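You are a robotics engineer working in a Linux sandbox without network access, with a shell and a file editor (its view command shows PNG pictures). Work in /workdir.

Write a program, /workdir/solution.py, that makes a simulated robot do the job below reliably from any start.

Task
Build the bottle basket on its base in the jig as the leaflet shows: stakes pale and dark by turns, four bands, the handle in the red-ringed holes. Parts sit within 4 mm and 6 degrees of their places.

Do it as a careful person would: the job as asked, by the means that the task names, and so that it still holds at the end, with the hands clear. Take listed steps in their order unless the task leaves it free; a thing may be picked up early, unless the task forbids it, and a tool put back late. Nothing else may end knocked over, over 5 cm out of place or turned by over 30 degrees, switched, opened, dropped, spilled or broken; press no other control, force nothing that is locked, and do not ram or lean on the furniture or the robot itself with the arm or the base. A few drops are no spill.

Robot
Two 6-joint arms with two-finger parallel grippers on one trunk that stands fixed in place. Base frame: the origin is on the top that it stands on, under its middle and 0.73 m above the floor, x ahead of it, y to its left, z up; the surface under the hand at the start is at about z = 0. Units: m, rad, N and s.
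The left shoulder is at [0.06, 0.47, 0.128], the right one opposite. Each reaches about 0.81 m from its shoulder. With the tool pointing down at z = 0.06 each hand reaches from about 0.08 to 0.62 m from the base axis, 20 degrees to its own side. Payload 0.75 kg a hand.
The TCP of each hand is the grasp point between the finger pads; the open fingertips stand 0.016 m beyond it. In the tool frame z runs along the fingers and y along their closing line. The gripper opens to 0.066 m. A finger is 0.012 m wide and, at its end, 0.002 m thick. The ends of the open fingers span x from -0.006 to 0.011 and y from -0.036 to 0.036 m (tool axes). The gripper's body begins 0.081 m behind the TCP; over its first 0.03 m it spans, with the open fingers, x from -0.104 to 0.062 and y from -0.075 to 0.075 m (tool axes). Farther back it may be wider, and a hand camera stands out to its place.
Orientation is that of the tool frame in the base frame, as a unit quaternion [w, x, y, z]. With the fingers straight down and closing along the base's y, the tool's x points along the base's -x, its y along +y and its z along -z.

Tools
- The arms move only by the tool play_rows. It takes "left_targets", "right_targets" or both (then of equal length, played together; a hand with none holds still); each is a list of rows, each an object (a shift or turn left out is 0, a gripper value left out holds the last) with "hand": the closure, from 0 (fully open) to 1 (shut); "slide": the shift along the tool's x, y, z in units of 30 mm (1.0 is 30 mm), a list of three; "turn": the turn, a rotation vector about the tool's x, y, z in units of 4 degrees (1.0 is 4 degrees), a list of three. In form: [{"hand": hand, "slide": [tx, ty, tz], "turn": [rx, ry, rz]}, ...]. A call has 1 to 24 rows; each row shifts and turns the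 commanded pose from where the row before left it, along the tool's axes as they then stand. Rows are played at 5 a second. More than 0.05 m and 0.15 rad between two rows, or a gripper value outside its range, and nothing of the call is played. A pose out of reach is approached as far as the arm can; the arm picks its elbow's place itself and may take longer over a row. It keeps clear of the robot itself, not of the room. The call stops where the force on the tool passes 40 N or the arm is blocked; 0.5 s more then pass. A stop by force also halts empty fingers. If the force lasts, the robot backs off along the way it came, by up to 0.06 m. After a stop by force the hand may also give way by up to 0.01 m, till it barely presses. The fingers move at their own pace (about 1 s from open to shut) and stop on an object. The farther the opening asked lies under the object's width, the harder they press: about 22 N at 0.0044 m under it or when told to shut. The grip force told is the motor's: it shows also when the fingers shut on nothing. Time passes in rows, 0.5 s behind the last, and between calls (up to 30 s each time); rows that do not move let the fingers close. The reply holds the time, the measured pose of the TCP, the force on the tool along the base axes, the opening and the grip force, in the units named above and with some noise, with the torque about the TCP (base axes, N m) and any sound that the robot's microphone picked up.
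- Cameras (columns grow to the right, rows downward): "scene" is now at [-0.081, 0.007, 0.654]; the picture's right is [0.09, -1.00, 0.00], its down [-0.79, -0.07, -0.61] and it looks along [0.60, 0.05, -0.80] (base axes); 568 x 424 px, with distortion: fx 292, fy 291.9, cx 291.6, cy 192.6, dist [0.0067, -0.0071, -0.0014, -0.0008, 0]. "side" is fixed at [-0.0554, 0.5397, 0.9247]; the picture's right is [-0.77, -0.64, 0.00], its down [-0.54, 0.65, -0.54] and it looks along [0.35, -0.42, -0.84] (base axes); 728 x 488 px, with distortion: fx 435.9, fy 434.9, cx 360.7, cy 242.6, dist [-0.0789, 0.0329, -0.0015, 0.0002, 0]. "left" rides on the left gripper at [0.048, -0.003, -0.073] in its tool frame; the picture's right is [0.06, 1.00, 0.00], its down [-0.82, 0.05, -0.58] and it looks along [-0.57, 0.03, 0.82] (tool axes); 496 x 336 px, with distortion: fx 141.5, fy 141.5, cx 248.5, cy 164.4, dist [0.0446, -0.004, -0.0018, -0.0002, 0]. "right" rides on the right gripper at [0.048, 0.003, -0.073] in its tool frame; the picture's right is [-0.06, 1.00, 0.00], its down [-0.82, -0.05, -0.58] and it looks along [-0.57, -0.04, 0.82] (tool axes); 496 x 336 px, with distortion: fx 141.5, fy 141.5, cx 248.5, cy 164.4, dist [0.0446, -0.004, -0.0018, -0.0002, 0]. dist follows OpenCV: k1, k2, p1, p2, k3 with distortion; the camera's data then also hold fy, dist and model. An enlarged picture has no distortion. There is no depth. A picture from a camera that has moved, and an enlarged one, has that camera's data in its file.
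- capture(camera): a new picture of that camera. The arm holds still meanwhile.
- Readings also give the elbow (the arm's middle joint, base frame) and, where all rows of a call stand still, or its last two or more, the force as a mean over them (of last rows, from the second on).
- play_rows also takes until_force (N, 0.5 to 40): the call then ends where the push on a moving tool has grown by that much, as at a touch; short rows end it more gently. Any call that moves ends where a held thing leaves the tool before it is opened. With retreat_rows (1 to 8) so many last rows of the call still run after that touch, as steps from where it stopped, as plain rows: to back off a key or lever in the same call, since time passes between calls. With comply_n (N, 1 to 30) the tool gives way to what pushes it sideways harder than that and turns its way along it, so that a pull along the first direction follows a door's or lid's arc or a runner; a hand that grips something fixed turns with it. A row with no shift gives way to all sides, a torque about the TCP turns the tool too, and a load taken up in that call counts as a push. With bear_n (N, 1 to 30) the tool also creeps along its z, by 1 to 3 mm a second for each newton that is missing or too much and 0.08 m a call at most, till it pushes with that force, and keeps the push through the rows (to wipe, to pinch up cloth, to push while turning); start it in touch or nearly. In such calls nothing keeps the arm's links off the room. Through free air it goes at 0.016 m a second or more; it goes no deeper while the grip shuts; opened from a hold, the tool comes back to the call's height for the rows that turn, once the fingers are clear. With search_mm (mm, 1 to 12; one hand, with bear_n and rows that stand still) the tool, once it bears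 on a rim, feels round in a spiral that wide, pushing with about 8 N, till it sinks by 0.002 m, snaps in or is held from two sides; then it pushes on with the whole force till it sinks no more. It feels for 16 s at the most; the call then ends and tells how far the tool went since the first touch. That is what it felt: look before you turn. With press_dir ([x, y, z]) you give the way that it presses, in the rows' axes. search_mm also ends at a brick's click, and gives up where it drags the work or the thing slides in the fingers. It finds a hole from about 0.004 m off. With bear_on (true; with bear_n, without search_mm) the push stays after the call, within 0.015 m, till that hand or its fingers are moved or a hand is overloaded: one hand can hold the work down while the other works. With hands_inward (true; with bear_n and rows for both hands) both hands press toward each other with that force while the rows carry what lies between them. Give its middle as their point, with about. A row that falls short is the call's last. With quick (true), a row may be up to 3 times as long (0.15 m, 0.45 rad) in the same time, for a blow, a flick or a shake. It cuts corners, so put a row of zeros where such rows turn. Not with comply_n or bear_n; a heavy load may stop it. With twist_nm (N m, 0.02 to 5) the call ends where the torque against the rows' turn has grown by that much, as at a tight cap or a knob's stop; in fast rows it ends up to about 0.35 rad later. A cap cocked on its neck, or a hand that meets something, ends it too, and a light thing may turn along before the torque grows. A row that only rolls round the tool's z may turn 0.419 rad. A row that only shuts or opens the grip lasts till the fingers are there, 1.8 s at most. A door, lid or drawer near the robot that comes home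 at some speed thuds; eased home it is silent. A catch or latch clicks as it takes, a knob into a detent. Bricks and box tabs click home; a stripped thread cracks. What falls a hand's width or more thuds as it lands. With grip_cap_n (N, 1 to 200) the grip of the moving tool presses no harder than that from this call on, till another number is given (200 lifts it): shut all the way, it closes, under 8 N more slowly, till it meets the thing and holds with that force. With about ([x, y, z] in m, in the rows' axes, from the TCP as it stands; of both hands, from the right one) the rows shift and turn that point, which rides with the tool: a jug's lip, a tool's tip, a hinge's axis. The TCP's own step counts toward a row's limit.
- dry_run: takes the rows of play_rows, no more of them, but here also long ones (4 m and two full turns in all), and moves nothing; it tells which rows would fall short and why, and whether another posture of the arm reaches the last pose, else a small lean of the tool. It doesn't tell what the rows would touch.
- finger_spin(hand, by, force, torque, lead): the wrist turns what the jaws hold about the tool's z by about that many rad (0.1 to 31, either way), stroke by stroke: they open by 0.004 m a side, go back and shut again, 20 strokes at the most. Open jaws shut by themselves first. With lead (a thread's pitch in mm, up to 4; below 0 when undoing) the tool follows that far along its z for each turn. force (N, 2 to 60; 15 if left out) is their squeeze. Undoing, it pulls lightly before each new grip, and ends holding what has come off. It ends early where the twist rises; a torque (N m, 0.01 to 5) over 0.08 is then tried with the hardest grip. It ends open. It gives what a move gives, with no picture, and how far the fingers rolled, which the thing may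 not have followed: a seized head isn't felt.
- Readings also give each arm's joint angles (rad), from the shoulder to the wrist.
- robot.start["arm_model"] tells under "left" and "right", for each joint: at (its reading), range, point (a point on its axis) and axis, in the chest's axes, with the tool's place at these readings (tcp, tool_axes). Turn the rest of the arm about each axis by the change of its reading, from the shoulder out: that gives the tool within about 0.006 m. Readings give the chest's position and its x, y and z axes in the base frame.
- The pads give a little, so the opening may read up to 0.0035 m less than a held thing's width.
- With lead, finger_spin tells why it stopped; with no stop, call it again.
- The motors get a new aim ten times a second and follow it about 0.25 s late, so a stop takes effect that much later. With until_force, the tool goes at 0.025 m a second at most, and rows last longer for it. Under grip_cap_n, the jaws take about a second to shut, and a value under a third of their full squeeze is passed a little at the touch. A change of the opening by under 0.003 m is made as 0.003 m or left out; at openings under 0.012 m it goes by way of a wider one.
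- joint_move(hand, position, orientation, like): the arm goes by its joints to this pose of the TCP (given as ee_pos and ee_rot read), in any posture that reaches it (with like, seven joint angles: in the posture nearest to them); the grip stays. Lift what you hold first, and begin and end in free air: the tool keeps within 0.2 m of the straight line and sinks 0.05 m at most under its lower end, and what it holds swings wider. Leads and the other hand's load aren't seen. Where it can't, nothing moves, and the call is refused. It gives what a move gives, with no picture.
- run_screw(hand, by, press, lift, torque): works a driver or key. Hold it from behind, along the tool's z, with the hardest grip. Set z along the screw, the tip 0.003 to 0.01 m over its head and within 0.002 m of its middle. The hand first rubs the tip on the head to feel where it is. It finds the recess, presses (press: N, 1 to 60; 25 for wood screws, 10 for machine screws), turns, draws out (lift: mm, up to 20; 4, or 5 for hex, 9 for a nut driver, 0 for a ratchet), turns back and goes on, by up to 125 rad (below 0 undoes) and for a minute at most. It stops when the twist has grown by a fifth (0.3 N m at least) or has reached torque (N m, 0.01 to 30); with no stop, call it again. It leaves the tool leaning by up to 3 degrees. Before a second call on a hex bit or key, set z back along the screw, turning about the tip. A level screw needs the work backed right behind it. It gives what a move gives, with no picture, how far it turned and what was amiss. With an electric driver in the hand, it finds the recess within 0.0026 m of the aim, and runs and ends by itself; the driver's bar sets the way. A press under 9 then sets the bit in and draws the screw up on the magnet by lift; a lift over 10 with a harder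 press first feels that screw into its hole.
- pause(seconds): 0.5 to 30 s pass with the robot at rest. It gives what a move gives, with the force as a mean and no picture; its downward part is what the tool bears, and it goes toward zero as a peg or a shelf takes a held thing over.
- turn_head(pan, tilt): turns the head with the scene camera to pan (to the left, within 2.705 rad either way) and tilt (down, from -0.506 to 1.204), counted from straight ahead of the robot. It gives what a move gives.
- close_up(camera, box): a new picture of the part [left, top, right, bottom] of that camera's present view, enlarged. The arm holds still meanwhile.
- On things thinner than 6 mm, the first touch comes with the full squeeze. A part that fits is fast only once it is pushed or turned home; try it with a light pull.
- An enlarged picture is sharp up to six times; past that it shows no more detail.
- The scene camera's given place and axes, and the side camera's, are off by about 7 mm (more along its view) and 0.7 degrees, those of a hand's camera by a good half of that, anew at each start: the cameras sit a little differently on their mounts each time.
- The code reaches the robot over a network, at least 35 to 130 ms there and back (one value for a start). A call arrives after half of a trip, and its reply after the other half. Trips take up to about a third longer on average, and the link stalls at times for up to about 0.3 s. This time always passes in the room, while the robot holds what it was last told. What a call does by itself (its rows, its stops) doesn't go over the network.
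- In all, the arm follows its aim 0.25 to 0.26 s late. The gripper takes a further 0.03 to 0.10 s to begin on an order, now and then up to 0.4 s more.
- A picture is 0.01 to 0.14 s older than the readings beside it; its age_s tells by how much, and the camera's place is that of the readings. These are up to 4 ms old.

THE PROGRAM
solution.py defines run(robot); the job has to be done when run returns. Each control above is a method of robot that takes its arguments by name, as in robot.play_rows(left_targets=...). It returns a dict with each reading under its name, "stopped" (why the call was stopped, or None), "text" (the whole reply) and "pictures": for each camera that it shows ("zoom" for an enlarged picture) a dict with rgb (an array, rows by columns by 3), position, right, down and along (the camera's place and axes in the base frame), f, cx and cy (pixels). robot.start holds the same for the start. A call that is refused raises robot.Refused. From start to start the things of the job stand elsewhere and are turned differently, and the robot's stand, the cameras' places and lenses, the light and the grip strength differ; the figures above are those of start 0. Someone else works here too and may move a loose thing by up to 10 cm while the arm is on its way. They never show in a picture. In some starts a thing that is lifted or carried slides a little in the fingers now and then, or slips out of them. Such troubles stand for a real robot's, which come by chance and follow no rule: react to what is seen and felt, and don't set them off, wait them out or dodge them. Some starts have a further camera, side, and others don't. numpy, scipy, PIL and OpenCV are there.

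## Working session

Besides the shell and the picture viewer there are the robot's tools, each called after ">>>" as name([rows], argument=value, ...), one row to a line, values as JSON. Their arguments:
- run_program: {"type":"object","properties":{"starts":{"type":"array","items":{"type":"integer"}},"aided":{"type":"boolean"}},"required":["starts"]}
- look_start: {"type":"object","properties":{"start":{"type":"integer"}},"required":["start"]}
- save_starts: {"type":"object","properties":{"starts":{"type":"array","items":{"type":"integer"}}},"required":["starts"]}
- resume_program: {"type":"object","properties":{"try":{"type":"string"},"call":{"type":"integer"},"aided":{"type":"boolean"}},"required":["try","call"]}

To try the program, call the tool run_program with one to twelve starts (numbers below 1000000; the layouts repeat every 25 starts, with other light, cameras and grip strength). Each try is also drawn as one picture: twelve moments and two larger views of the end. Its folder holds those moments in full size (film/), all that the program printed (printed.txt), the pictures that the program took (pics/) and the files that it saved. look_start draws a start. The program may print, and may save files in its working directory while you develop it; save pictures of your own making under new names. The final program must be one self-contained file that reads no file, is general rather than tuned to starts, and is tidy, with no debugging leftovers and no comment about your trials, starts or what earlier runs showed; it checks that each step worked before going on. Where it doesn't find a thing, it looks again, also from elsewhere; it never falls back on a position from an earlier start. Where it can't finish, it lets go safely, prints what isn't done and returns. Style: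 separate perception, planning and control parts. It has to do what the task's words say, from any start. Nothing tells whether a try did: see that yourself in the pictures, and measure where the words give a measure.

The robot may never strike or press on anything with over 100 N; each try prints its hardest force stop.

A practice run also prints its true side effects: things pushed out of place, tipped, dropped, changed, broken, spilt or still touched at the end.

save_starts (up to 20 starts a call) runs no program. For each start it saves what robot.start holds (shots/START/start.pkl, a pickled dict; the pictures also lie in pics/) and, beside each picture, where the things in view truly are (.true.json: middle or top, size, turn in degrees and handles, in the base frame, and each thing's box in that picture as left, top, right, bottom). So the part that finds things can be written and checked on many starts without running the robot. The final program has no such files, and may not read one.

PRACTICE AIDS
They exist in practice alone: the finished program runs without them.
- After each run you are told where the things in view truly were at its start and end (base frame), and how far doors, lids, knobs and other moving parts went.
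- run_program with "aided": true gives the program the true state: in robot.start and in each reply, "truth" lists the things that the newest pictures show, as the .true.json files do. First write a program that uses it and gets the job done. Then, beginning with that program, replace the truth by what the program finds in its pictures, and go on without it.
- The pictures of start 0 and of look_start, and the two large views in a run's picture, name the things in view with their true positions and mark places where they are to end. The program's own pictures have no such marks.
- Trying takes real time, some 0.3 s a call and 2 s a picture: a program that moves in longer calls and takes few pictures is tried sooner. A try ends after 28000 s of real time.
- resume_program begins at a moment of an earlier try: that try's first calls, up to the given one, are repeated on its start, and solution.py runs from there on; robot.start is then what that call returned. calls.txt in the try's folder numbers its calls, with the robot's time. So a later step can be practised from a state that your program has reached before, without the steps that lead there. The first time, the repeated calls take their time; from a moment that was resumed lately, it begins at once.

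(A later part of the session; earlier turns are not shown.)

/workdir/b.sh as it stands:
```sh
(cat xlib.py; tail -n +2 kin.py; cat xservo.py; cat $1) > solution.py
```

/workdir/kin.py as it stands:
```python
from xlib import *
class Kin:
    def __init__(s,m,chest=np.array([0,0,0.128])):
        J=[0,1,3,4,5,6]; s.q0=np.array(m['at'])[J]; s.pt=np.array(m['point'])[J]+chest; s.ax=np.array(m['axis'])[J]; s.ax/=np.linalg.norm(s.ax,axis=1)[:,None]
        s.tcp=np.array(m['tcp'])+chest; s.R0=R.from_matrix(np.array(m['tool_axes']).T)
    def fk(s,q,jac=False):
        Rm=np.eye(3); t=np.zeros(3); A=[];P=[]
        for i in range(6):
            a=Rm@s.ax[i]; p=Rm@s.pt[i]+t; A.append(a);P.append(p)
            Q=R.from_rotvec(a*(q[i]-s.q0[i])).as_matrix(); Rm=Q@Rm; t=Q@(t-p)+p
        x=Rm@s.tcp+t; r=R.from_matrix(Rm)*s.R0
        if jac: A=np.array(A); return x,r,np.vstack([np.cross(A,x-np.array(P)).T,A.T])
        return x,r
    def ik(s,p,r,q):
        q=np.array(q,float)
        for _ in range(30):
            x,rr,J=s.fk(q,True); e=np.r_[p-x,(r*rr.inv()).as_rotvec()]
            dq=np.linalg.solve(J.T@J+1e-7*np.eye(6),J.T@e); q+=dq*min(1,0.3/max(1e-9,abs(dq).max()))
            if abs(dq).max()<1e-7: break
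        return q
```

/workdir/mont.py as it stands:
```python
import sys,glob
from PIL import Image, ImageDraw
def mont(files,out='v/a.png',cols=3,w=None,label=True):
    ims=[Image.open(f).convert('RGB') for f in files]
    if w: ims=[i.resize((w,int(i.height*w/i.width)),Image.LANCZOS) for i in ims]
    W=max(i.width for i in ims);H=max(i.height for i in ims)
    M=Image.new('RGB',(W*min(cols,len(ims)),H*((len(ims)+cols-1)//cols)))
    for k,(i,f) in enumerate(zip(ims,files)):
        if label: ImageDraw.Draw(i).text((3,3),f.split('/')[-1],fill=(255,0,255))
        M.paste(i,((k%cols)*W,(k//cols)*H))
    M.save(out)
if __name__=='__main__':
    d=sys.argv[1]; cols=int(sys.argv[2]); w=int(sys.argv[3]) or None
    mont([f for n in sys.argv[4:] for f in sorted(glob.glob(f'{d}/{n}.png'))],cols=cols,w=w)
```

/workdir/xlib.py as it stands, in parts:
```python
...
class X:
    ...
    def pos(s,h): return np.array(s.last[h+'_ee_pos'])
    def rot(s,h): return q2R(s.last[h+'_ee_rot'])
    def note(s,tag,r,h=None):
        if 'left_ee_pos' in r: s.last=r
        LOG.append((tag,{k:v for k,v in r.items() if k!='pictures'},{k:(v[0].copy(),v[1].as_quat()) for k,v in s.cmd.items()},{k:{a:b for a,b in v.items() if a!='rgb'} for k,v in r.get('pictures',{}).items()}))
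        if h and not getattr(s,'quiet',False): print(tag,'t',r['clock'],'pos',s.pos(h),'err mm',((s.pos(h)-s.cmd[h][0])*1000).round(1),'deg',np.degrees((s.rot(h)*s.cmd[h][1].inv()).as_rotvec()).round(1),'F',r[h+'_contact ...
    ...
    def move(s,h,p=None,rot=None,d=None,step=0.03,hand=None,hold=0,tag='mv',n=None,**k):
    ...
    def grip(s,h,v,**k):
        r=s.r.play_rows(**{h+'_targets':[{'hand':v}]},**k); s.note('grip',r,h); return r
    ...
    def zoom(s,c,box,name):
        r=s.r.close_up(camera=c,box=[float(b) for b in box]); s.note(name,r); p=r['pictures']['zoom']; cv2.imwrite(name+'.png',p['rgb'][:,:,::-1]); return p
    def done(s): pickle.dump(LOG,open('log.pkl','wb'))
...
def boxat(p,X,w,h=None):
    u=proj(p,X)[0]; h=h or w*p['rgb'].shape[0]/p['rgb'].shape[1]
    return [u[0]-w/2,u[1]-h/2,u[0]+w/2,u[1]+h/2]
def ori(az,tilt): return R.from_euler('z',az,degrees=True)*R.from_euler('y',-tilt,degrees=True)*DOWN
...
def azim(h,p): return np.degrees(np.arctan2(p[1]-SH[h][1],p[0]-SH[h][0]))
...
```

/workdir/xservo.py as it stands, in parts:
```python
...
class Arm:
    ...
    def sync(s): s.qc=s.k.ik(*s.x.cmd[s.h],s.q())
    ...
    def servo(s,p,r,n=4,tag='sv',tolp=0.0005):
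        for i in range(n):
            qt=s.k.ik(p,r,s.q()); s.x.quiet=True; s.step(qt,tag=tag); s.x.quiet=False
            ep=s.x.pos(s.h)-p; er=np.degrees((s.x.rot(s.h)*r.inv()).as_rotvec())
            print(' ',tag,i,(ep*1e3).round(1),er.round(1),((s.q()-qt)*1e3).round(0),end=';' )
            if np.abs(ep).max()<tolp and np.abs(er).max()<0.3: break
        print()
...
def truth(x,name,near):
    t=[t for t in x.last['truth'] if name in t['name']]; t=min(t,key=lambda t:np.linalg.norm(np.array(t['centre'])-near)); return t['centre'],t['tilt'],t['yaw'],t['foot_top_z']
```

>>> run_program(starts=[0], aided=true)

```text
start 0: the program ran to its end; ended at 60 s after 87 calls; force stops 0; side effects: sb black0 is still touched; picture: runs/005_start0/film.png
truly, at the start (base frame, m): pale stake middle [0.4, 0.311, 0.069], turned -90.0 degrees; pale stake middle [0.44, 0.311, 0.069], turned -90.0 degrees; pale stake middle [0.4, 0.277, 0.069], turned -90.0 degrees; pale stake middle [0.44, 0.277, 0.069], turned -90.0 degrees; pale stake middle [0.4, 0.243, 0.069], turned -90.0 degrees; pale stake middle [0.441, 0.242, 0.069], turned -90.0 degrees; pale stake middle [0.399, 0.208, 0.069], turned -90.0 degrees; pale stake middle [0.44, 0.209, 0.069], turned -90.0 degrees; dark stake middle [0.4, -0.091, 0.069], turned -90.0 degrees; dark stake middle [0.44, -0.091, 0.069], turned -90.0 degrees; dark stake middle [0.4, -0.125, 0.069], turned -90.0 degrees; dark stake middle [0.44, -0.125, 0.069], turned -90.0 degrees; dark stake middle [0.4, -0.159, 0.069], turned -90.0 degrees; dark stake middle [0.44, -0.159, 0.069], turned -90.0 degrees; black woven band middle [0.164, -0.105, 0.012], turned -83.0 degrees; striped woven band middle [0.273,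 0.474, 0.012], turned 179.0 degrees
truly, at the end (base frame, m): pale stake middle [0.4, 0.311, 0.069], turned -90.0 degrees; pale stake middle [0.44, 0.311, 0.069], turned -90.0 degrees; pale stake middle [0.4, 0.277, 0.069], turned -90.0 degrees; pale stake middle [0.44, 0.277, 0.069], turned -90.0 degrees; pale stake middle [0.4, 0.243, 0.069], turned -90.0 degrees; pale stake middle [0.441, 0.242, 0.069], turned -90.0 degrees; pale stake middle [0.399, 0.208, 0.069], turned -90.0 degrees; pale stake middle [0.44, 0.209, 0.069], turned -90.0 degrees; dark stake middle [0.397, 0.019, 0.1], turned -81.0 degrees; dark stake middle [0.44, -0.091, 0.069], turned -90.0 degrees; dark stake middle [0.398, -0.128, 0.069], turned -90.0 degrees; dark stake middle [0.44, -0.125, 0.069], turned -90.0 degrees; dark stake middle [0.4, -0.159, 0.069], turned -90.0 degrees; dark stake middle [0.44, -0.159, 0.069], turned -90.0 degrees; black woven band middle [0.164, -0.105, 0.012], turned -83.0 degrees; striped woven band middle [0.273, 0.474, 0.012], turned 179.0 degrees
 3.  3. -2. -1. -3.];  sv 1 [-0.4  0.1  1.3] [-0.1 -0.   0.1] [ 0.  1. -7.  1.  8. -3.];  sv 2 [-0.6  0.8  2.2] [ 0.5  0.  -0.4] [ 1. -4.  1.  1. -4.  9.];  sv 3 [-1.7 -0.4 -0.1] [-0.1  0.1  0.2] [ 2. -3.  4.  3.  1. -2.];
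  sv 0 [-0.  -1.7 -3.2] [-0.4  0.1 -0.2] [-0.  1.  7. -3. -0.  3.];  sv 1 [ 1.  -0.2  0.1] [-0.2 -0.  -0.1] [-1.  4. -8. -2.  8.  1.];  sv 2 [1.1 0.8 2. ] [ 0.4 -0.1 -0. ] [-2.  0. -6.  2. -0. -1.];  sv 3 [ 0.8 -0.7 -0.2] [-0.1 -0.2 -0.1] [-1. -1.  2. -3. -2. -0.];
  sv 0 [ 0.4 -1.8 -3.1] [-0.4  0.1  0.1] [-2.  1.  6.  1. -0. -5.];  sv 1 [ 1.1  0.  -0.8] [-0.4  0.1  0.1] [ -1.   7. -10.  -3.  10.  -1.];  sv 2 [-0.6 -0.3 -0.1] [0.1 0.3 0.1] [-0. -2.  3.  4. -1. -0.];  sv 3 [ 0.2 -0.3 -3.4] [ 0.  -0.2 -0.1] [  0.   1.  10.  -2. -12.   2.];
mv t 41.9 pos [ 0.3996 -0.0881  0.1787] err mm [-0.4  2.9 -3.3] deg [-0.7  0.4  0.2] F [4.6, 5.8, 1.1] op 0.0234 0.2  
  sv 0 [-1.2  1.   1.4] [ 0.1  0.3 -0. ] [ 2. -0. -6.  3.  9.  3.];  sv 1 [ 0.  -0.5 -1.3] [ 0.3  0.3 -0.1] [-4. -0.  5. 11. -5. -6.];  sv 2 [ 0.2 -1.5 -0.1] [-0.1 -0.1 -0. ] [-2. -3.  5. -3. -2. -2.];  sv 3 [-1.1  0.9  2.2] [ 0.  -0.2  0.1] [ 4. -3. -2. -5.  3.  3.];
  sv 0 [-1.2 -0.3 -1.7] [ 0.5  0.3 -0.3] [ -1.  -2.  11.  11. -11.  -1.];  sv 1 [ 1.  -1.6 -0.6] [-0.4 -0.2  0.3] [-2.  1. -1. -7.  4. -3.];  sv 2 [1.  0.9 0.7] [ 0.3 -0.  -0. ] [-1.  1. -2.  4. -4. -2.];  sv 3 [ 0.3 -0.3 -1.7] [-0.1  0.1 -0.1] [-1.  4. -1.  0.  1.  1.];
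grip t 50.0 pos [ 0.3998 -0.0902  0.1204] err mm [ 1.2 -1.1  3.5] deg [ 0.  -0.1 -0.2] F [-0.2, -1.9, 1.4] op 0.0058 21.5  
([0.401, -0.092, 0.069], 0, -90.0, [0.006, 0.132])
  sv 0 [-0.2  1.4  4.4] [ 0.5 -0.3 -0.3] [ 2. -5. -4.  0. -1.  6.];  sv 1 [ 0.1 -0.1 -1. ] [ 0.  -0.1  0.4] [ -2.   0.   3.   5.  -5. -11.];  sv 2 [-0.3 -1.  -2.7] [-0.4  0.2 -0.2] [ 0.  2.  3. -3.  1.  3.];  sv 3 [-0.2  0.1  2.5] [ 0.4 -0.3 -0.1] [ 0. -6.  3.  0. -5.  1.];
([0.403, -0.09, 0.113], 2, -88.0, [0.05, 0.176])
mv t 55.0 pos [ 0.3779 -0.055   0.1717] err mm [-2.1 -4.  -0.3] deg [-0.2 -0.2  0.1] F [-3.6, -5.1, -0.9] op 0.0058 22.1  
mv t 56.2 pos [0.3959 0.0161 0.1689] err mm [-0.1 -2.9 -2.1] deg [-0.3 -0.  -0.7] F [-4.4, -6.7, -1.7] op 0.0058 22.1  
  sv 0 [-1.   1.  -1.4] [-0.3  0.4  0.2] [ 1.  6. -9.  4. 10. -2.];  sv 1 [-0.5  0.4 -4.3] [-0.4  0.2  0.2] [ 1.  7.  0.  0.  1. -3.];  sv 2 [-0.1  0.  -4.2] [-0.4  0.1  0.1] [ 1.  7.  1. -3.  1.  1.];  sv 3 [-1.   0.3 -2.4] [-0.1  0.4 -0.1] [1. 3. 1. 3. 1. 2.];
[0.396 0.019 0.026] ([0.397, 0.019, 0.1], 1, -81.0, [0.037, 0.163])
```

```bash
cd /workdir; d=$(ls -d runs/* | tail -1); head -14 $d/printed.txt | sed 's/  */ /g; s/\.\([] ]\)/\1/g' | cut -c1-300; sed -i "s#P=load('runs/004_start0')#P=load(sys.argv[1])#; s#if 'full' in n or 'rack' in n: continue#if n.split('_')[0] not in ('left','right','sc') or 'full' in n or 'rack' in n: continue#" g3.py; python3 g3.py $d; tail -3 $d/calls.txt;  python3 mont.py $d 4 426 'pre*' 'at*' 'grip*' 'up*' 'hov*'
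```

```text
mv t 2.0 pos [0.2526 0.3482 0.2494] err mm [ 2.6 -1.8 -0.6] deg [-0.6 -0.1 0 ] F [3.0, -3.1, 2.6] op 0.066 0.1 
mv t 4.5 pos [0.3365 0.0213 0.1564] err mm [ 1 -3.7 0.4] deg [-0.5 0 -0.6] F [-4.5, -7.5, -1.5] op 0.0234 0.1 
 sv 0 [0.4 2.1 3.3] [ 0.6 -0.5 0.5] [ 1 -2 -5 2 -6 -9]; sv 1 [-0 -1.1 -1.4] [-0.7 -0.2 -0 ] [ 2 3 -3 -10 10 4]; sv 2 [-1.3 -0.3 -2.7] [-0.4 0.3 -0 ] [ 2 3 1 -0 5 3]; sv 3 [-1.4 0.6 -0.4] [ 0.1 0.3 -0 ] [ 1 -1 3 5 -2 1];
 sv 0 [ 1.1 -0.9 2.1] [ 0 -0.4 -0 ] [-1 -3 -1 -5 1 -1]; sv 1 [ 0.1 -0.8 -0.3] [0.2 0.2 0.1] [-3 -3 7 6 -6 -6]; sv 2 [ 1 -0.6 -1.9] [-0.1 0.2 -0.4] [-2 3 1 -1 -0 7]; sv 3 [-0.1 2.1 6.8] [ 0.6 -0.6 0.2] [ 3 -6 -9 -3 1 -1];
 sv 0 [0.9 0.7 1.9] [ 0.1 -0.2 -0.2] [ 1 1 -7 -5 2 6]; sv 1 [-0.7 0.6 -0.7] [-0.1 0.3 -0.1] [ 1 3 -3 1 4 3]; sv 2 [-0.4 -0 -1.7] [-0.3 -0.2 0.4] [ 1 3 -0 -2 2 -6]; sv 3 [ 1.1 -0.9 -2.4] [-0 0.3 0.1] [-4 2 4 7 -3 -6];
 sv 0 [-0.2 0.6 0.2] [ 0.1 -0.3 0.1] [ 2 -1 2 -3 -4 0]; sv 1 [0.7 0.5 0.4] [0.2 0.2 0.1] [-3 1 -2 7 -1 -7]; sv 2 [ 1.8 -1.7 -1.9] [-0.4 -0 0.2] [-4 2 2 -2 2 -7]; sv 3 [ 0 -1.1 -0.6] [-0.1 -0.1 -0 ] [-0 -2 4 -2 0 0];
 sv 0 [-1.7 0.3 0.6] [ 0.1 -0 0.1] [ 3 -3 4 -1 -2 4]; sv 1 [-0.8 0.3 -0.6] [-0 -0.1 0 ] [ 2 -0 3 -1 -3 1]; sv 2 [ 1.2 -0.4 -0 ] [ 0.1 -0.1 0 ] [-2 -1 2 1 -3 -3]; sv 3 [-0.9 1.2 0.6] [-0 0.1 0 ] [ 2 2 -4 1 3 1];
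 sv 0 [-0.6 -1.2 -1.9] [-0.3 0.1 0.1] [-0 1 2 1 4 -2]; sv 1 [0.6 0.3 2.7] [ 0.3 0 -0.4] [-0 -1 -6 -1 4 8]; sv 2 [-0.1 -1.6 -3.6] [-0.3 0.1 -0 ] [-1 -1 13 -2 -8 1]; sv 3 [-0.5 -2 -4.5] [-0.6 0.4 -0 ] [-1 3 6 0 4 -0];
 sv 0 [ 0.3 0.5 -0.6] [-0.1 -0.2 0.5] [ -0 2 -2 1 -1 -10]; sv 1 [1 1.3 1 ] [ 0.2 -0.3 -0.1] [ 0 1 -2 -2 -5 1]; sv 2 [0.5 0.5 2.6] [ 0.4 -0.4 -0.1] [ 0 -4 -0 -2 -5 1]; sv 3 [-1.6 -0.4 1.2] [-0.1 0.3 0 ] [ 1 -3 1 5 5 -2];
 sv 0 [0.8 0.5 1.1] [-0 -0.2 0.3] [-0 2 -6 -1 3 -5]; sv 1 [ 1.6 -0.9 0.6] [ 0.1 -0.1 -0.4] [-2 -1 0 -4 -0 6]; sv 2 [ 0.9 -0.5 0.8] [ 0.2 0.1 -0.4] [-2 -1 -0 1 -0 6]; sv 3 [-1.2 0.4 -2.7] [-0.1 0 0.1] [ 2 1 6 1 -5 -1];
 sv 0 [-0.2 -0.5 -2.8] [-0.4 -0 0.2] [ 1 3 3 -2 -1 -3]; sv 1 [-0.4 0.1 1.3] [-0.1 -0 0.1] [ 0 1 -7 1 8 -3]; sv 2 [-0.6 0.8 2.2] [ 0.5 0 -0.4] [ 1 -4 1 1 -4 9]; sv 3 [-1.7 -0.4 -0.1] [-0.1 0.1 0.2] [ 2 -3 4 3 1 -2];
 sv 0 [-0 -1.7 -3.2] [-0.4 0.1 -0.2] [-0 1 7 -3 -0 3]; sv 1 [ 1 -0.2 0.1] [-0.2 -0 -0.1] [-1 4 -8 -2 8 1]; sv 2 [1.1 0.8 2 ] [ 0.4 -0.1 -0 ] [-2 0 -6 2 -0 -1]; sv 3 [ 0.8 -0.7 -0.2] [-0.1 -0.2 -0.1] [-1 -1 2 -3 -2 -0];
 sv 0 [ 0.4 -1.8 -3.1] [-0.4 0.1 0.1] [-2 1 6 1 -0 -5]; sv 1 [ 1.1 0 -0.8] [-0.4 0.1 0.1] [ -1 7 -10 -3 10 -1]; sv 2 [-0.6 -0.3 -0.1] [0.1 0.3 0.1] [-0 -2 3 4 -1 -0]; sv 3 [ 0.2 -0.3 -3.4] [ 0 -0.2 -0.1] [ 0 1 10 -2 -12 2];
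mv t 41.9 pos [ 0.3996 -0.0881 0.1787] err mm [-0.4 2.9 -3.3] deg [-0.7 0.4 0.2] F [4.6, 5.8, 1.1] op 0.0234 0.2 
right_0 16 0.10 px f 447 [ 0.  -1.3  0.9] [-1.1  0.2  0.1] tcp err (rad,lat,z) [-1.9 -0.8 -0.5] rot(rad,lat,z) [-0.4  1.   0.1]
right_1 16 0.12 px f 456 [-0.  -1.7  0.8] [-1.   0.2  0.2] tcp err (rad,lat,z) [-2.3 -0.8 -0.5] rot(rad,lat,z) [-0.3  1.   0.2]
right_2 16 0.10 px f 452 [-0.  -1.4  0.9] [-1.   0.2  0.1] tcp err (rad,lat,z) [-2.  -0.7 -0.3] rot(rad,lat,z) [-0.3  1.   0.1]
right_3 16 0.13 px f 440 [-0.1 -1.8  0.7] [-1.   0.2  0.1] tcp err (rad,lat,z) [-2.5 -0.8 -0.5] rot(rad,lat,z) [-0.3  1.   0.1]
right_4 16 0.09 px f 469 [ 0.2 -1.4  1.2] [-1.   0.2  0.1] tcp err (rad,lat,z) [-2.  -1.  -0.1] rot(rad,lat,z) [-0.3  1.   0.1]
right_5 16 0.13 px f 458 [ 0.  -1.2  1.1] [-1.1  0.1  0.1] tcp err (rad,lat,z) [-1.8 -0.8 -0.2] rot(rad,lat,z) [-0.4  1.   0.1]
right_6 16 0.10 px f 459 [ 0.  -1.5  1. ] [-1.   0.1  0.1] tcp err (rad,lat,z) [-2.1 -0.9 -0.2] rot(rad,lat,z) [-0.4  1.   0.1]
right_7 16 0.10 px f 462 [-0.1 -1.5  1.1] [-1.   0.2  0.1] tcp err (rad,lat,z) [-2.2 -0.8 -0.1] rot(rad,lat,z) [-0.4  1.   0.1]
right_8 16 0.12 px f 456 [-0.1 -1.4  0.8] [-1.   0.1  0.1] tcp err (rad,lat,z) [-2.  -0.7 -0.4] rot(rad,lat,z) [-0.4  1.   0.1]
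right_9 16 0.12 px f 444 [-0.2 -1.4  1. ] [-1.   0.1  0.1] tcp err (rad,lat,z) [-2.2 -0.6 -0.3] rot(rad,lat,z) [-0.4  1.   0.1]
85 59.4 s capture
86 59.5 s close_up
87 59.6 s close_up
```

View /workdir/v/a.png

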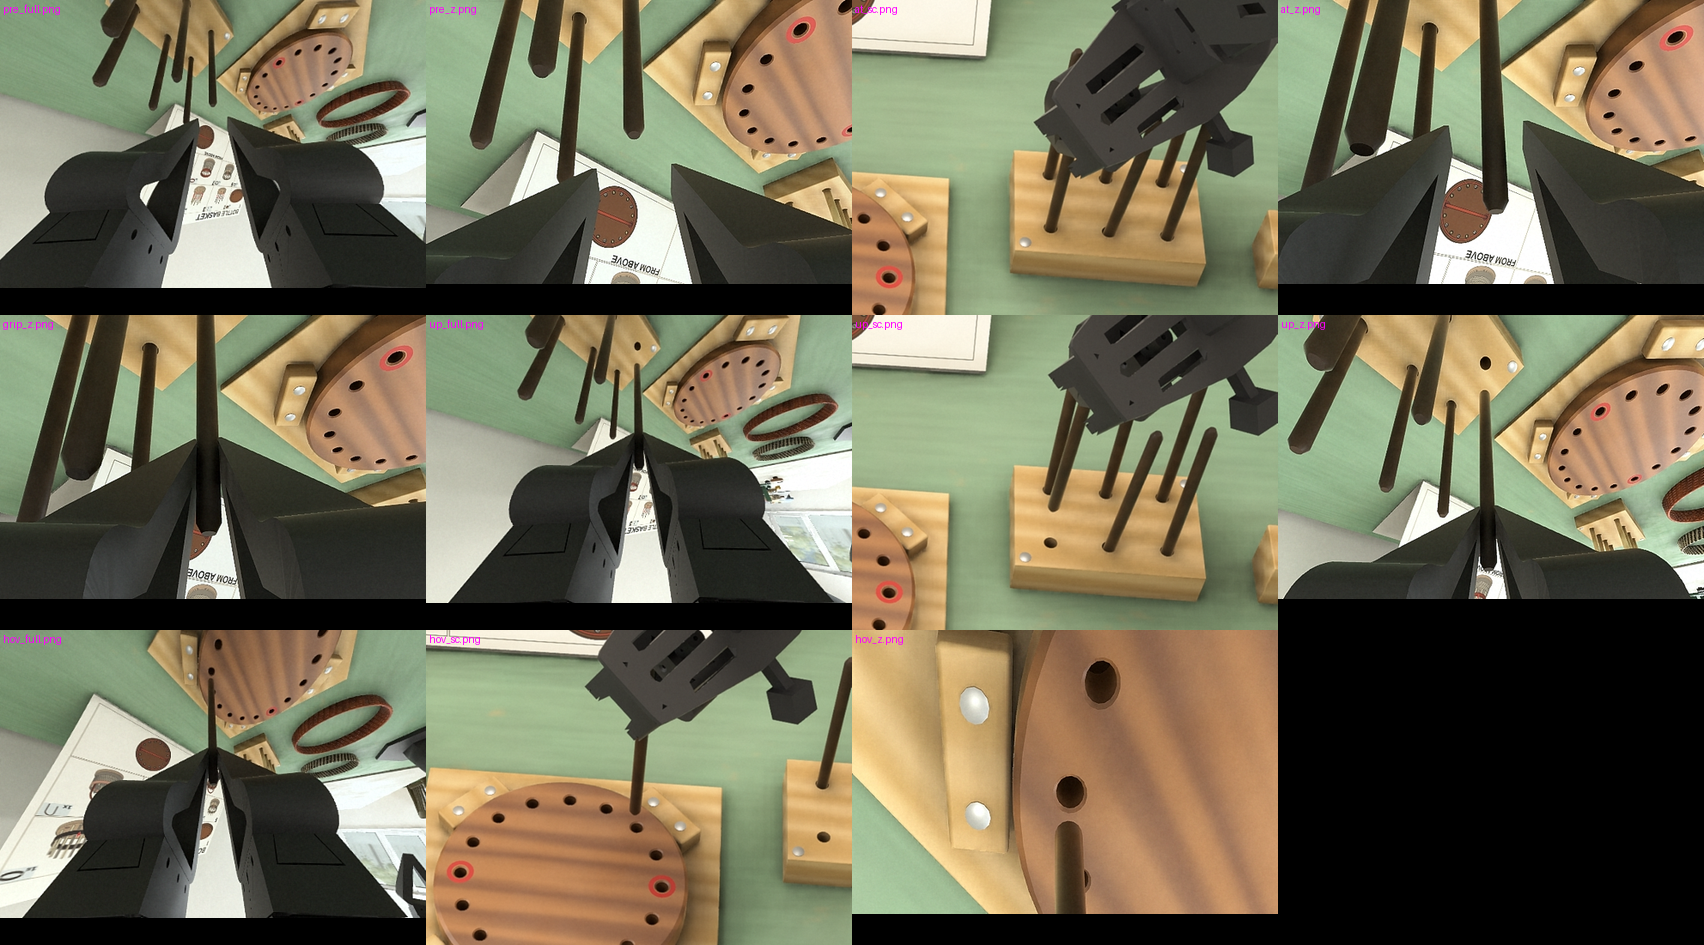

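```bash
cd /workdir; cat >> xservo.py <<'E'
def jstep(A,dq,n=1,tag='j',**k):
    A.sync(); p,r=A.k.fk(A.qc+np.array(dq)*1e-3); A.x.quiet=True; o=A.x.move(A.h,p,r,n=n,tag=tag,**k); A.x.quiet=False; A.sync(); return o
def jrows(A,qs,hand=None,**k):
    p0,r0=A.x.cmd[A.h]; rows=[]
    for q in qs:
        p,r=A.k.fk(q); rows.append({'slide':[float(v) for v in r0.inv().apply(p-p0)/0.03],'turn':[float(v) for v in np.degrees((r0.inv()*r).as_rotvec())/4]}); p0,r0=p,r
    o=A.x.r.play_rows(**{A.h+'_targets':rows},**k); A.x.cmd[A.h]=(p0,r0); A.x.note('rows',o); A.sync(); return o
def I(v,s=1e3): return ' '.join('%d'%round(a*s) for a in np.ravel(v))
E
cat > e4.py <<'E'
def run(robot):
    x=X(robot); S=robot.start['pictures']; h='right'; A=Arm(x,h)
    B=np.array([0.355,0.06,0.026])
    x.move('left',p=[0.25,0.35,0.25])
    az=azim(h,B); r=ori(az,30); P=B+[0,0,0.15]
    x.move(h,p=P,rot=r,hand=0.65)
    for j,st in [(0,2),(1,4),(2,4),(3,4),(4,3),(5,5)]:
        q0=A.q(); out=[]
        for sg in (1,-1):
            for i in range(10):
                d=np.zeros(6); d[j]=sg*st; jstep(A,d); out.append('%.1f'%((A.q()-q0)[j]*1e3))
            out.append('|')
        print('J',j,st,' '.join(out),' others',I(A.q()-q0))
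    dl=np.array([6,16,13,14,8,20])*1e-3; rng=np.random.default_rng(0)
    for name,pat in dict(slow=[(1.5-1.0*i/11)*(-1)**i for i in range(11) for _ in range(2)]+[0],fast=[(3-2.2*i/15)*(-1)**i for i in range(15)]+[0]).items():
        for i in range(5):
            x.quiet=True; x.move(h,p=P+rng.uniform(-0.02,0.02,3)); x.move(h,p=P); x.quiet=False; A.sync(); e0=A.q()-A.qc; qc=A.qc.copy()
            jrows(A,[qc+a*dl for a in pat]); print(name,I(e0),'->',I(A.q()-A.qc),'  pos',I(x.pos(h)-P,1e4))
    T=np.array([0.40,-0.091,0.132]); az=azim(h,T); r=ori(az,30)
    x.move(h,p=T+[0,0,0.05],rot=r); A.servo(T+[0.001,0.001,-0.004],r,n=3)
    x.grip(h,1.0); x.move(h,d=[0,0,0.05]); print(truth(x,'dark',T))
    Hh=B+0.058*np.array([np.cos(np.radians(-45)),np.sin(np.radians(-45)),0]); az=azim(h,Hh); r=ori(az,30)
    x.move(h,p=Hh+[0,0,0.15],rot=r); A.servo(Hh+[0.001,0.001,0.132],r); print(Hh,truth(x,'dark',Hh))
    for i in range(14):
        x.move(h,d=[0,0,-0.003]); print('   ',truth(x,'dark',Hh))
        if i in(3,6,13): x.zoom('scene',boxat(S['scene'],Hh+[0,0,0.04],94),'in_sc%d'%i)
    x.grip(h,0.7); print('   ',truth(x,'dark',Hh)); x.move(h,d=[0,0,0.06]); print('   ',truth(x,'dark',Hh))
    x.zoom('scene',boxat(S['scene'],Hh+[0,0,0.04],94),'out_sc')
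    x.done()
E
sh b.sh e4.py
```

```text
(no output)
```

>>> run_program(starts=[0], aided=true)

```text
start 0: the program crashed; ended at 135 s after 140 calls; force stops 0; side effects: none; picture: runs/006_start0/film.png
truly, at the start (base frame, m): pale stake middle [0.4, 0.311, 0.069], turned -90.0 degrees; pale stake middle [0.44, 0.311, 0.069], turned -90.0 degrees; pale stake middle [0.4, 0.277, 0.069], turned -90.0 degrees; pale stake middle [0.44, 0.277, 0.069], turned -90.0 degrees; pale stake middle [0.4, 0.243, 0.069], turned -90.0 degrees; pale stake middle [0.441, 0.242, 0.069], turned -90.0 degrees; pale stake middle [0.399, 0.208, 0.069], turned -90.0 degrees; pale stake middle [0.44, 0.209, 0.069], turned -90.0 degrees; dark stake middle [0.4, -0.091, 0.069], turned -90.0 degrees; dark stake middle [0.44, -0.091, 0.069], turned -90.0 degrees; dark stake middle [0.4, -0.125, 0.069], turned -90.0 degrees; dark stake middle [0.44, -0.125, 0.069], turned -90.0 degrees; dark stake middle [0.4, -0.159, 0.069], turned -90.0 degrees; dark stake middle [0.44, -0.159, 0.069], turned -90.0 degrees; black woven band middle [0.164, -0.105, 0.012], turned -83.0 degrees; striped woven band middle [0.273, 0.474, 0.012], turned 179.0 degrees
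truly, at the end (base frame, m): pale stake middle [0.4, 0.311, 0.069], turned -90.0 degrees; pale stake middle [0.44, 0.311, 0.069], turned -90.0 degrees; pale stake middle [0.4, 0.277, 0.069], turned -90.0 degrees; pale stake middle [0.44, 0.277, 0.069], turned -90.0 degrees; pale stake middle [0.4, 0.243, 0.069], turned -90.0 degrees; pale stake middle [0.441, 0.242, 0.069], turned -90.0 degrees; pale stake middle [0.399, 0.208, 0.069], turned -90.0 degrees; pale stake middle [0.44, 0.209, 0.069], turned -90.0 degrees; dark stake middle [0.4, -0.091, 0.069], turned -90.0 degrees; dark stake middle [0.44, -0.091, 0.069], turned -90.0 degrees; dark stake middle [0.4, -0.125, 0.069], turned -90.0 degrees; dark stake middle [0.44, -0.125, 0.069], turned -90.0 degrees; dark stake middle [0.4, -0.159, 0.069], turned -90.0 degrees; dark stake middle [0.44, -0.159, 0.069], turned -90.0 degrees; black woven band middle [0.164, -0.105, 0.012], turned -83.0 degrees; striped woven band middle [0.273, 0.474, 0.012], turned 179.0 degrees
mv t 2.0 pos [0.2526 0.3482 0.2494] err mm [ 2.6 -1.8 -0.6] deg [-0.6 -0.1  0. ] F [3.0, -3.1, 2.6] op 0.066 0.1  
mv t 4.4 pos [0.3569 0.0558 0.1759] err mm [ 1.9 -4.2 -0.1] deg [-0.8  0.1 -1. ] F [-5.0, -8.6, -2.1] op 0.0234 0.1  
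J 0 2 0.2 1.3 5.6 8.5 10.5 11.2 11.4 13.8 15.6 17.4 | 17.8 17.8 17.9 17.7 17.5 15.9 14.3 12.7 12.5 10.0 |  others 10 4 -2 8 -9 -18
J 1 4 0.4 4.1 4.6 10.5 12.3 14.4 25.9 26.4 31.6 32.8 | 33.6 34.0 34.4 34.1 34.1 33.7 33.4 29.3 28.7 22.5 |  others -4 22 1 0 0 5
J 2 4 6.4 5.9 7.0 16.1 15.9 17.9 27.9 29.4 40.9 51.9 | 51.6 40.3 31.0 29.8 20.2 20.3 20.5 20.0 13.0 9.9 |  others -2 -12 10 2 -2 -2
J 3 4 -1.3 7.4 8.2 18.9 19.4 19.6 22.4 33.6 33.7 38.0 | 38.0 33.0 33.0 25.8 26.1 19.7 13.9 6.9 6.5 0.9 |  others -1 -3 -4 1 5 -2
J 4 3 -2.0 -2.1 -2.2 2.2 2.2 3.4 6.9 10.1 14.0 19.2 | 22.6 22.6 19.0 18.9 16.9 12.2 13.6 3.2 3.4 -7.0 |  others 0 -1 -6 -3 -7 0
J 5 5 9.4 9.4 13.8 13.9 18.1 23.2 23.1 37.2 37.1 51.2 | 52.9 47.3 44.2 44.2 38.8 33.5 30.2 25.1 24.6 8.7 |  others 0 -2 5 -3 3 9
slow -7 0 17 -2 -2 -6 -> 1 10 6 0 2 4   pos -8 -6 -85
slow 0 9 -16 -5 14 4 -> 3 0 17 -7 -3 6   pos -16 -20 -64
slow 3 19 3 -8 -3 6 -> -2 18 -7 -9 9 4   pos 25 -10 -87
slow -7 24 -6 -5 2 -2 -> -1 5 12 -3 2 8   pos 2 -26 -80
slow -3 -5 10 0 5 -7 -> 2 12 1 -3 2 4   pos -4 2 -79
Traceback (most recent call last):
  File "solution.py", line 132, in run
    jrows(A,[qc+a*dl for a in pat]); print(name,I(e0),'->',I(A.q()-A.qc),'  pos',I(x.pos(h)-P,1e4))
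    ~~~~~^^^^^^^^^^^^^^^^^^^^^^^^^^
  File "solution.py", line 113, in jrows
    o=A.x.r.play_rows(**{A.h+'_targets':rows},**k); A.x.cmd[A.h]=(p0,r0); A.x.note('rows',o); A.sync(); return o
Refused: row 1 steps farther than a row can; nothing moved
```

```bash
cd /workdir; d=$(ls -d runs/* | tail -1); head -36 $d/printed.txt | sed 's/  */ /g; s/\.\([] ]\)/\1/g' | cut -c1-200; python3 mont.py $d 4 426 'in*' 'out*'
```

```text
mv t 2.0 pos [0.2526 0.3482 0.2494] err mm [ 2.6 -1.8 -0.6] deg [-0.6 -0.1 0 ] F [3.0, -3.1, 2.6] op 0.066 0.1 
mv t 4.4 pos [0.3569 0.0558 0.1759] err mm [ 1.9 -4.2 -0.1] deg [-0.8 0.1 -1 ] F [-5.0, -8.6, -2.1] op 0.0234 0.1 
J 0 2 0.2 1.3 5.6 8.5 10.5 11.2 11.4 13.8 15.6 17.4 | 17.8 17.8 17.9 17.7 17.5 15.9 14.3 12.7 12.5 10.0 | others 10 4 -2 8 -9 -18
J 1 4 0.4 4.1 4.6 10.5 12.3 14.4 25.9 26.4 31.6 32.8 | 33.6 34.0 34.4 34.1 34.1 33.7 33.4 29.3 28.7 22.5 | others -4 22 1 0 0 5
J 2 4 6.4 5.9 7.0 16.1 15.9 17.9 27.9 29.4 40.9 51.9 | 51.6 40.3 31.0 29.8 20.2 20.3 20.5 20.0 13.0 9.9 | others -2 -12 10 2 -2 -2
J 3 4 -1.3 7.4 8.2 18.9 19.4 19.6 22.4 33.6 33.7 38.0 | 38.0 33.0 33.0 25.8 26.1 19.7 13.9 6.9 6.5 0.9 | others -1 -3 -4 1 5 -2
J 4 3 -2.0 -2.1 -2.2 2.2 2.2 3.4 6.9 10.1 14.0 19.2 | 22.6 22.6 19.0 18.9 16.9 12.2 13.6 3.2 3.4 -7.0 | others 0 -1 -6 -3 -7 0
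J 5 5 9.4 9.4 13.8 13.9 18.1 23.2 23.1 37.2 37.1 51.2 | 52.9 47.3 44.2 44.2 38.8 33.5 30.2 25.1 24.6 8.7 | others 0 -2 5 -3 3 9
slow -7 0 17 -2 -2 -6 -> 1 10 6 0 2 4 pos -8 -6 -85
slow 0 9 -16 -5 14 4 -> 3 0 17 -7 -3 6 pos -16 -20 -64
slow 3 19 3 -8 -3 6 -> -2 18 -7 -9 9 4 pos 25 -10 -87
slow -7 24 -6 -5 2 -2 -> -1 5 12 -3 2 8 pos 2 -26 -80
slow -3 -5 10 0 5 -7 -> 2 12 1 -3 2 4 pos -4 2 -79
Traceback (most recent call last):
 File "solution.py", line 132, in run
 jrows(A,[qc+a*dl for a in pat]); print(name,I(e0),'->',I(A.q()-A.qc),' pos',I(x.pos(h)-P,1e4))
 ~~~~~^^^^^^^^^^^^^^^^^^^^^^^^^^
 File "solution.py", line 113, in jrows
 o=A.x.r.play_rows(**{A.h+'_targets':rows},**k); A.x.cmd[A.h]=(p0,r0); A.x.note('rows',o); A.sync(); return o
Refused: row 1 steps farther than a row can; nothing movedTraceback (most recent call last):
  File "/workdir/mont.py", line 14, in <module>
    mont([f for n in sys.argv[4:] for f in sorted(glob.glob(f'{d}/{n}.png'))],cols=cols,w=w)
    ~~~~^^^^^^^^^^^^^^^^^^^^^^^^^^^^^^^^^^^^^^^^^^^^^^^^^^^^^^^^^^^^^^^^^^^^^^^^^^^^^^^^^^^^
  File "/workdir/mont.py", line 6, in mont
    W=max(i.width for i in ims);H=max(i.height for i in ims)
ValueError: max() iterable argument is empty
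```

View /workdir/v/a.png

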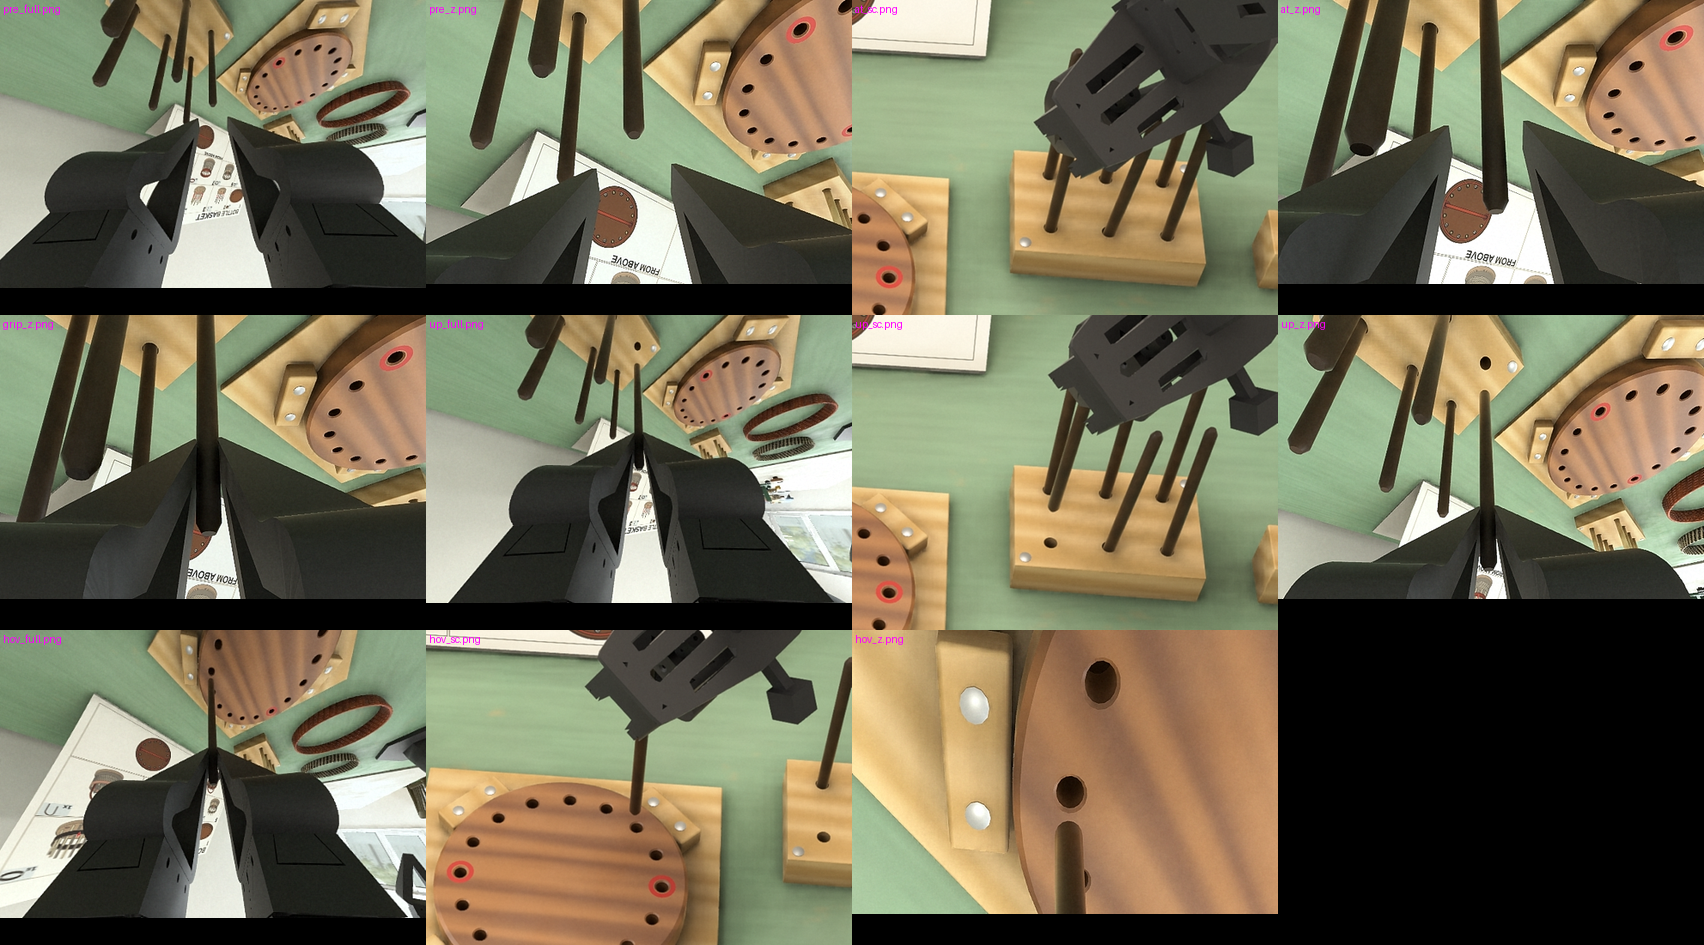

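```bash
cd /workdir; cat > e4.py <<'E'
def run(robot):
    x=X(robot); S=robot.start['pictures']; h='right'; A=Arm(x,h)
    B=np.array([0.355,0.06,0.026])
    x.move('left',p=[0.25,0.35,0.25])
    az=azim(h,B); r=ori(az,30); P=B+[0,0,0.13]; u=np.array([np.cos(np.radians(az)),np.sin(np.radians(az)),0]); v=np.cross([0,0,1],u)
    x.move(h,p=P,rot=r,hand=0.65); rng=np.random.default_rng(0)
    def tip(): return x.pos(h)+x.rot(h).apply(r.inv().apply([0,0,-0.12]))
    for name,back,n in [('up2',[0,0,0.025],2),('up8',[0,0,0.025],8),('diag3',np.array([0,0,0.02])-0.012*u+0.012*v,3),('diag10',np.array([0,0,0.02])-0.012*u+0.012*v,10)]:
        print(name,end=': ')
        for i in range(7):
            d=np.r_[rng.uniform(-0.003,0.003,2),0]
            x.quiet=True; x.move(h,p=P+d+back); x.move(h,p=P+d,n=n); x.quiet=False
            e=tip()-(P+d-[0,0,0.12]); print('(%s)'%I([e@u,e@v,e[2]],1e4),end=' ')
        print()
    T=np.array([0.40,-0.091,0.132]); az=azim(h,T); r=ori(az,30)
    x.move(h,p=T+[0,0,0.05],rot=r); A.servo(T+[0.001,0.001,-0.004],r,n=3)
    x.grip(h,1.0); x.move(h,d=[0,0,0.05]); print(truth(x,'dark',T))
    Hh=B+0.058*np.array([np.cos(np.radians(-45)),np.sin(np.radians(-45)),0]); az=azim(h,Hh); r=ori(az,30)
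    x.move(h,p=Hh+[0,0,0.15],rot=r); A.servo(Hh+[0.001,0.001,0.132],r); print(Hh,truth(x,'dark',Hh))
    for i in range(14):
        x.move(h,d=[0,0,-0.003]); print('   ',truth(x,'dark',Hh))
        if i in(3,6,13): x.zoom('scene',boxat(S['scene'],Hh+[0,0,0.04],94),'in_sc%d'%i)
    x.grip(h,0.7); print('   ',truth(x,'dark',Hh)); x.move(h,d=[0,0,0.06]); print('   ',truth(x,'dark',Hh))
    x.zoom('scene',boxat(S['scene'],Hh+[0,0,0.04],94),'out_sc')
    x.done()
E
sh b.sh e4.py
```

```text
(no output)
```

>>> run_program(starts=[0], aided=true)

```text
start 0: the program ran to its end; ended at 100 s after 89 calls; force stops 0; side effects: none; picture: runs/007_start0/film.png
truly, at the start (base frame, m): pale stake middle [0.4, 0.311, 0.069], turned -90.0 degrees; pale stake middle [0.44, 0.311, 0.069], turned -90.0 degrees; pale stake middle [0.4, 0.277, 0.069], turned -90.0 degrees; pale stake middle [0.44, 0.277, 0.069], turned -90.0 degrees; pale stake middle [0.4, 0.243, 0.069], turned -90.0 degrees; pale stake middle [0.441, 0.242, 0.069], turned -90.0 degrees; pale stake middle [0.399, 0.208, 0.069], turned -90.0 degrees; pale stake middle [0.44, 0.209, 0.069], turned -90.0 degrees; dark stake middle [0.4, -0.091, 0.069], turned -90.0 degrees; dark stake middle [0.44, -0.091, 0.069], turned -90.0 degrees; dark stake middle [0.4, -0.125, 0.069], turned -90.0 degrees; dark stake middle [0.44, -0.125, 0.069], turned -90.0 degrees; dark stake middle [0.4, -0.159, 0.069], turned -90.0 degrees; dark stake middle [0.44, -0.159, 0.069], turned -90.0 degrees; black woven band middle [0.164, -0.105, 0.012], turned -83.0 degrees; striped woven band middle [0.273, 0.474, 0.012], turned 179.0 degrees
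truly, at the end (base frame, m): pale stake middle [0.4, 0.311, 0.069], turned -90.0 degrees; pale stake middle [0.44, 0.311, 0.069], turned -90.0 degrees; pale stake middle [0.4, 0.277, 0.069], turned -90.0 degrees; pale stake middle [0.44, 0.277, 0.069], turned -90.0 degrees; pale stake middle [0.4, 0.243, 0.069], turned -90.0 degrees; pale stake middle [0.441, 0.242, 0.069], turned -90.0 degrees; pale stake middle [0.399, 0.208, 0.069], turned -90.0 degrees; pale stake middle [0.44, 0.209, 0.069], turned -90.0 degrees; dark stake middle [0.522, 0.055, 0.004], turned -8.0 degrees; dark stake middle [0.44, -0.091, 0.069], turned -90.0 degrees; dark stake middle [0.397, -0.128, 0.069], turned -90.0 degrees; dark stake middle [0.44, -0.125, 0.069], turned -90.0 degrees; dark stake middle [0.4, -0.159, 0.069], turned -90.0 degrees; dark stake middle [0.44, -0.159, 0.069], turned -90.0 degrees; black woven band middle [0.164, -0.105, 0.012], turned -83.0 degrees; striped woven band middle [0.273, 0.474, 0.012], turned 179.0 degrees
[ 0.5 -0.3 -0.2] F [0.8, -0.2, 2.6] op 0.0058 22.2  
    ([0.399, 0.021, 0.098], 1, -80.0, [0.035, 0.161])
mv t 88.8 pos [0.3979 0.023  0.1525] err mm [ 0.1 -5.1  5.3] deg [ 0.2 -0.3 -0.2] F [0.2, 1.5, 1.7] op 0.0058 22.1  
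    ([0.399, 0.021, 0.094], 1, -80.0, [0.031, 0.157])
mv t 89.5 pos [0.3976 0.0225 0.1498] err mm [-0.2 -5.6  5.6] deg [ 0.2 -0.3 -0.2] F [0.9, 0.4, 3.0] op 0.0058 22.0  
    ([0.399, 0.021, 0.091], 1, -80.0, [0.028, 0.154])
mv t 90.4 pos [0.3977 0.0226 0.1475] err mm [-0.1 -5.5  6.3] deg [ 0.3 -0.5 -0.2] F [1.3, 2.2, 4.8] op 0.0058 22.0  
    ([0.399, 0.021, 0.089], 1, -80.0, [0.026, 0.152])
mv t 91.2 pos [0.3981 0.0236 0.1471] err mm [ 0.3 -4.5  8.9] deg [ 0.6 -0.7 -0.2] F [0.8, 2.0, 5.6] op 0.0058 21.5  
    ([0.399, 0.021, 0.089], 0, -80.0, [0.026, 0.152])
mv t 92.0 pos [0.3987 0.0245 0.147 ] err mm [ 0.9 -3.6 11.8] deg [ 1.1 -0.9 -0.2] F [1.6, 1.9, 7.3] op 0.0058 22.1  
    ([0.4, 0.022, 0.089], 1, -80.0, [0.026, 0.152])
mv t 92.9 pos [0.3996 0.0259 0.1468] err mm [ 1.8 -2.2 14.6] deg [ 1.5 -1.2 -0.2] F [3.5, 4.9, 9.1] op 0.0058 22.1  
    ([0.4, 0.023, 0.089], 1, -80.0, [0.026, 0.152])
mv t 93.7 pos [0.3998 0.0263 0.1456] err mm [ 2.  -1.8 16.4] deg [ 1.7 -1.4 -0.2] F [3.5, 4.6, 10.7] op 0.0058 22.0  
    ([0.4, 0.023, 0.089], 2, -80.0, [0.026, 0.152])
mv t 94.4 pos [0.3998 0.0264 0.1449] err mm [ 2.  -1.7 18.7] deg [ 1.9 -1.4 -0.1] F [3.3, 3.4, 11.0] op 0.0058 22.5  
    ([0.4, 0.023, 0.089], 2, -80.0, [0.026, 0.152])
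mv t 95.2 pos [0.3997 0.0262 0.1425] err mm [ 1.9 -1.9 19.3] deg [ 1.8 -1.5 -0.3] F [2.7, 3.2, 10.3] op 0.0058 22.0  
    ([0.4, 0.023, 0.089], 2, -80.0, [0.026, 0.152])
mv t 96.0 pos [0.3999 0.0266 0.141 ] err mm [ 2.1 -1.5 20.8] deg [ 2.  -1.7 -0.1] F [1.5, 1.9, 9.9] op 0.0058 22.2  
    ([0.4, 0.023, 0.089], 2, -80.0, [0.026, 0.152])
mv t 96.8 pos [0.4    0.0269 0.1401] err mm [ 2.2 -1.2 22.9] deg [ 2.2 -1.7 -0.2] F [1.2, 0.8, 10.7] op 0.0058 22.3  
    ([0.4, 0.023, 0.089], 2, -80.0, [0.026, 0.152])
mv t 97.6 pos [0.3998 0.0267 0.1367] err mm [ 2.  -1.4 22.5] deg [ 2.1 -1.6 -0.2] F [0.7, 1.7, 10.8] op 0.0058 22.0  
    ([0.4, 0.023, 0.089], 2, -80.0, [0.026, 0.152])
grip t 99.1 pos [0.3995 0.027  0.1368] err mm [ 1.7 -1.1 22.6] deg [ 2.3 -1.5 -0.3] F [-0.5, -0.7, -0.3] op 0.0198 0.0  
    ([0.428, 0.092, 0.051], 124, 25.0, [0.012, 0.09])
mv t 100.0 pos [0.3941 0.0187 0.1574] err mm [ -3.7  -9.4 -16.8] deg [ 1.1 -0.9 -0.3] F [0.4, -0.1, -3.1] op 0.0198 0.0  
    ([0.51, 0.057, 0.004], 90, 172.0, [-0.001, 0.008])
```

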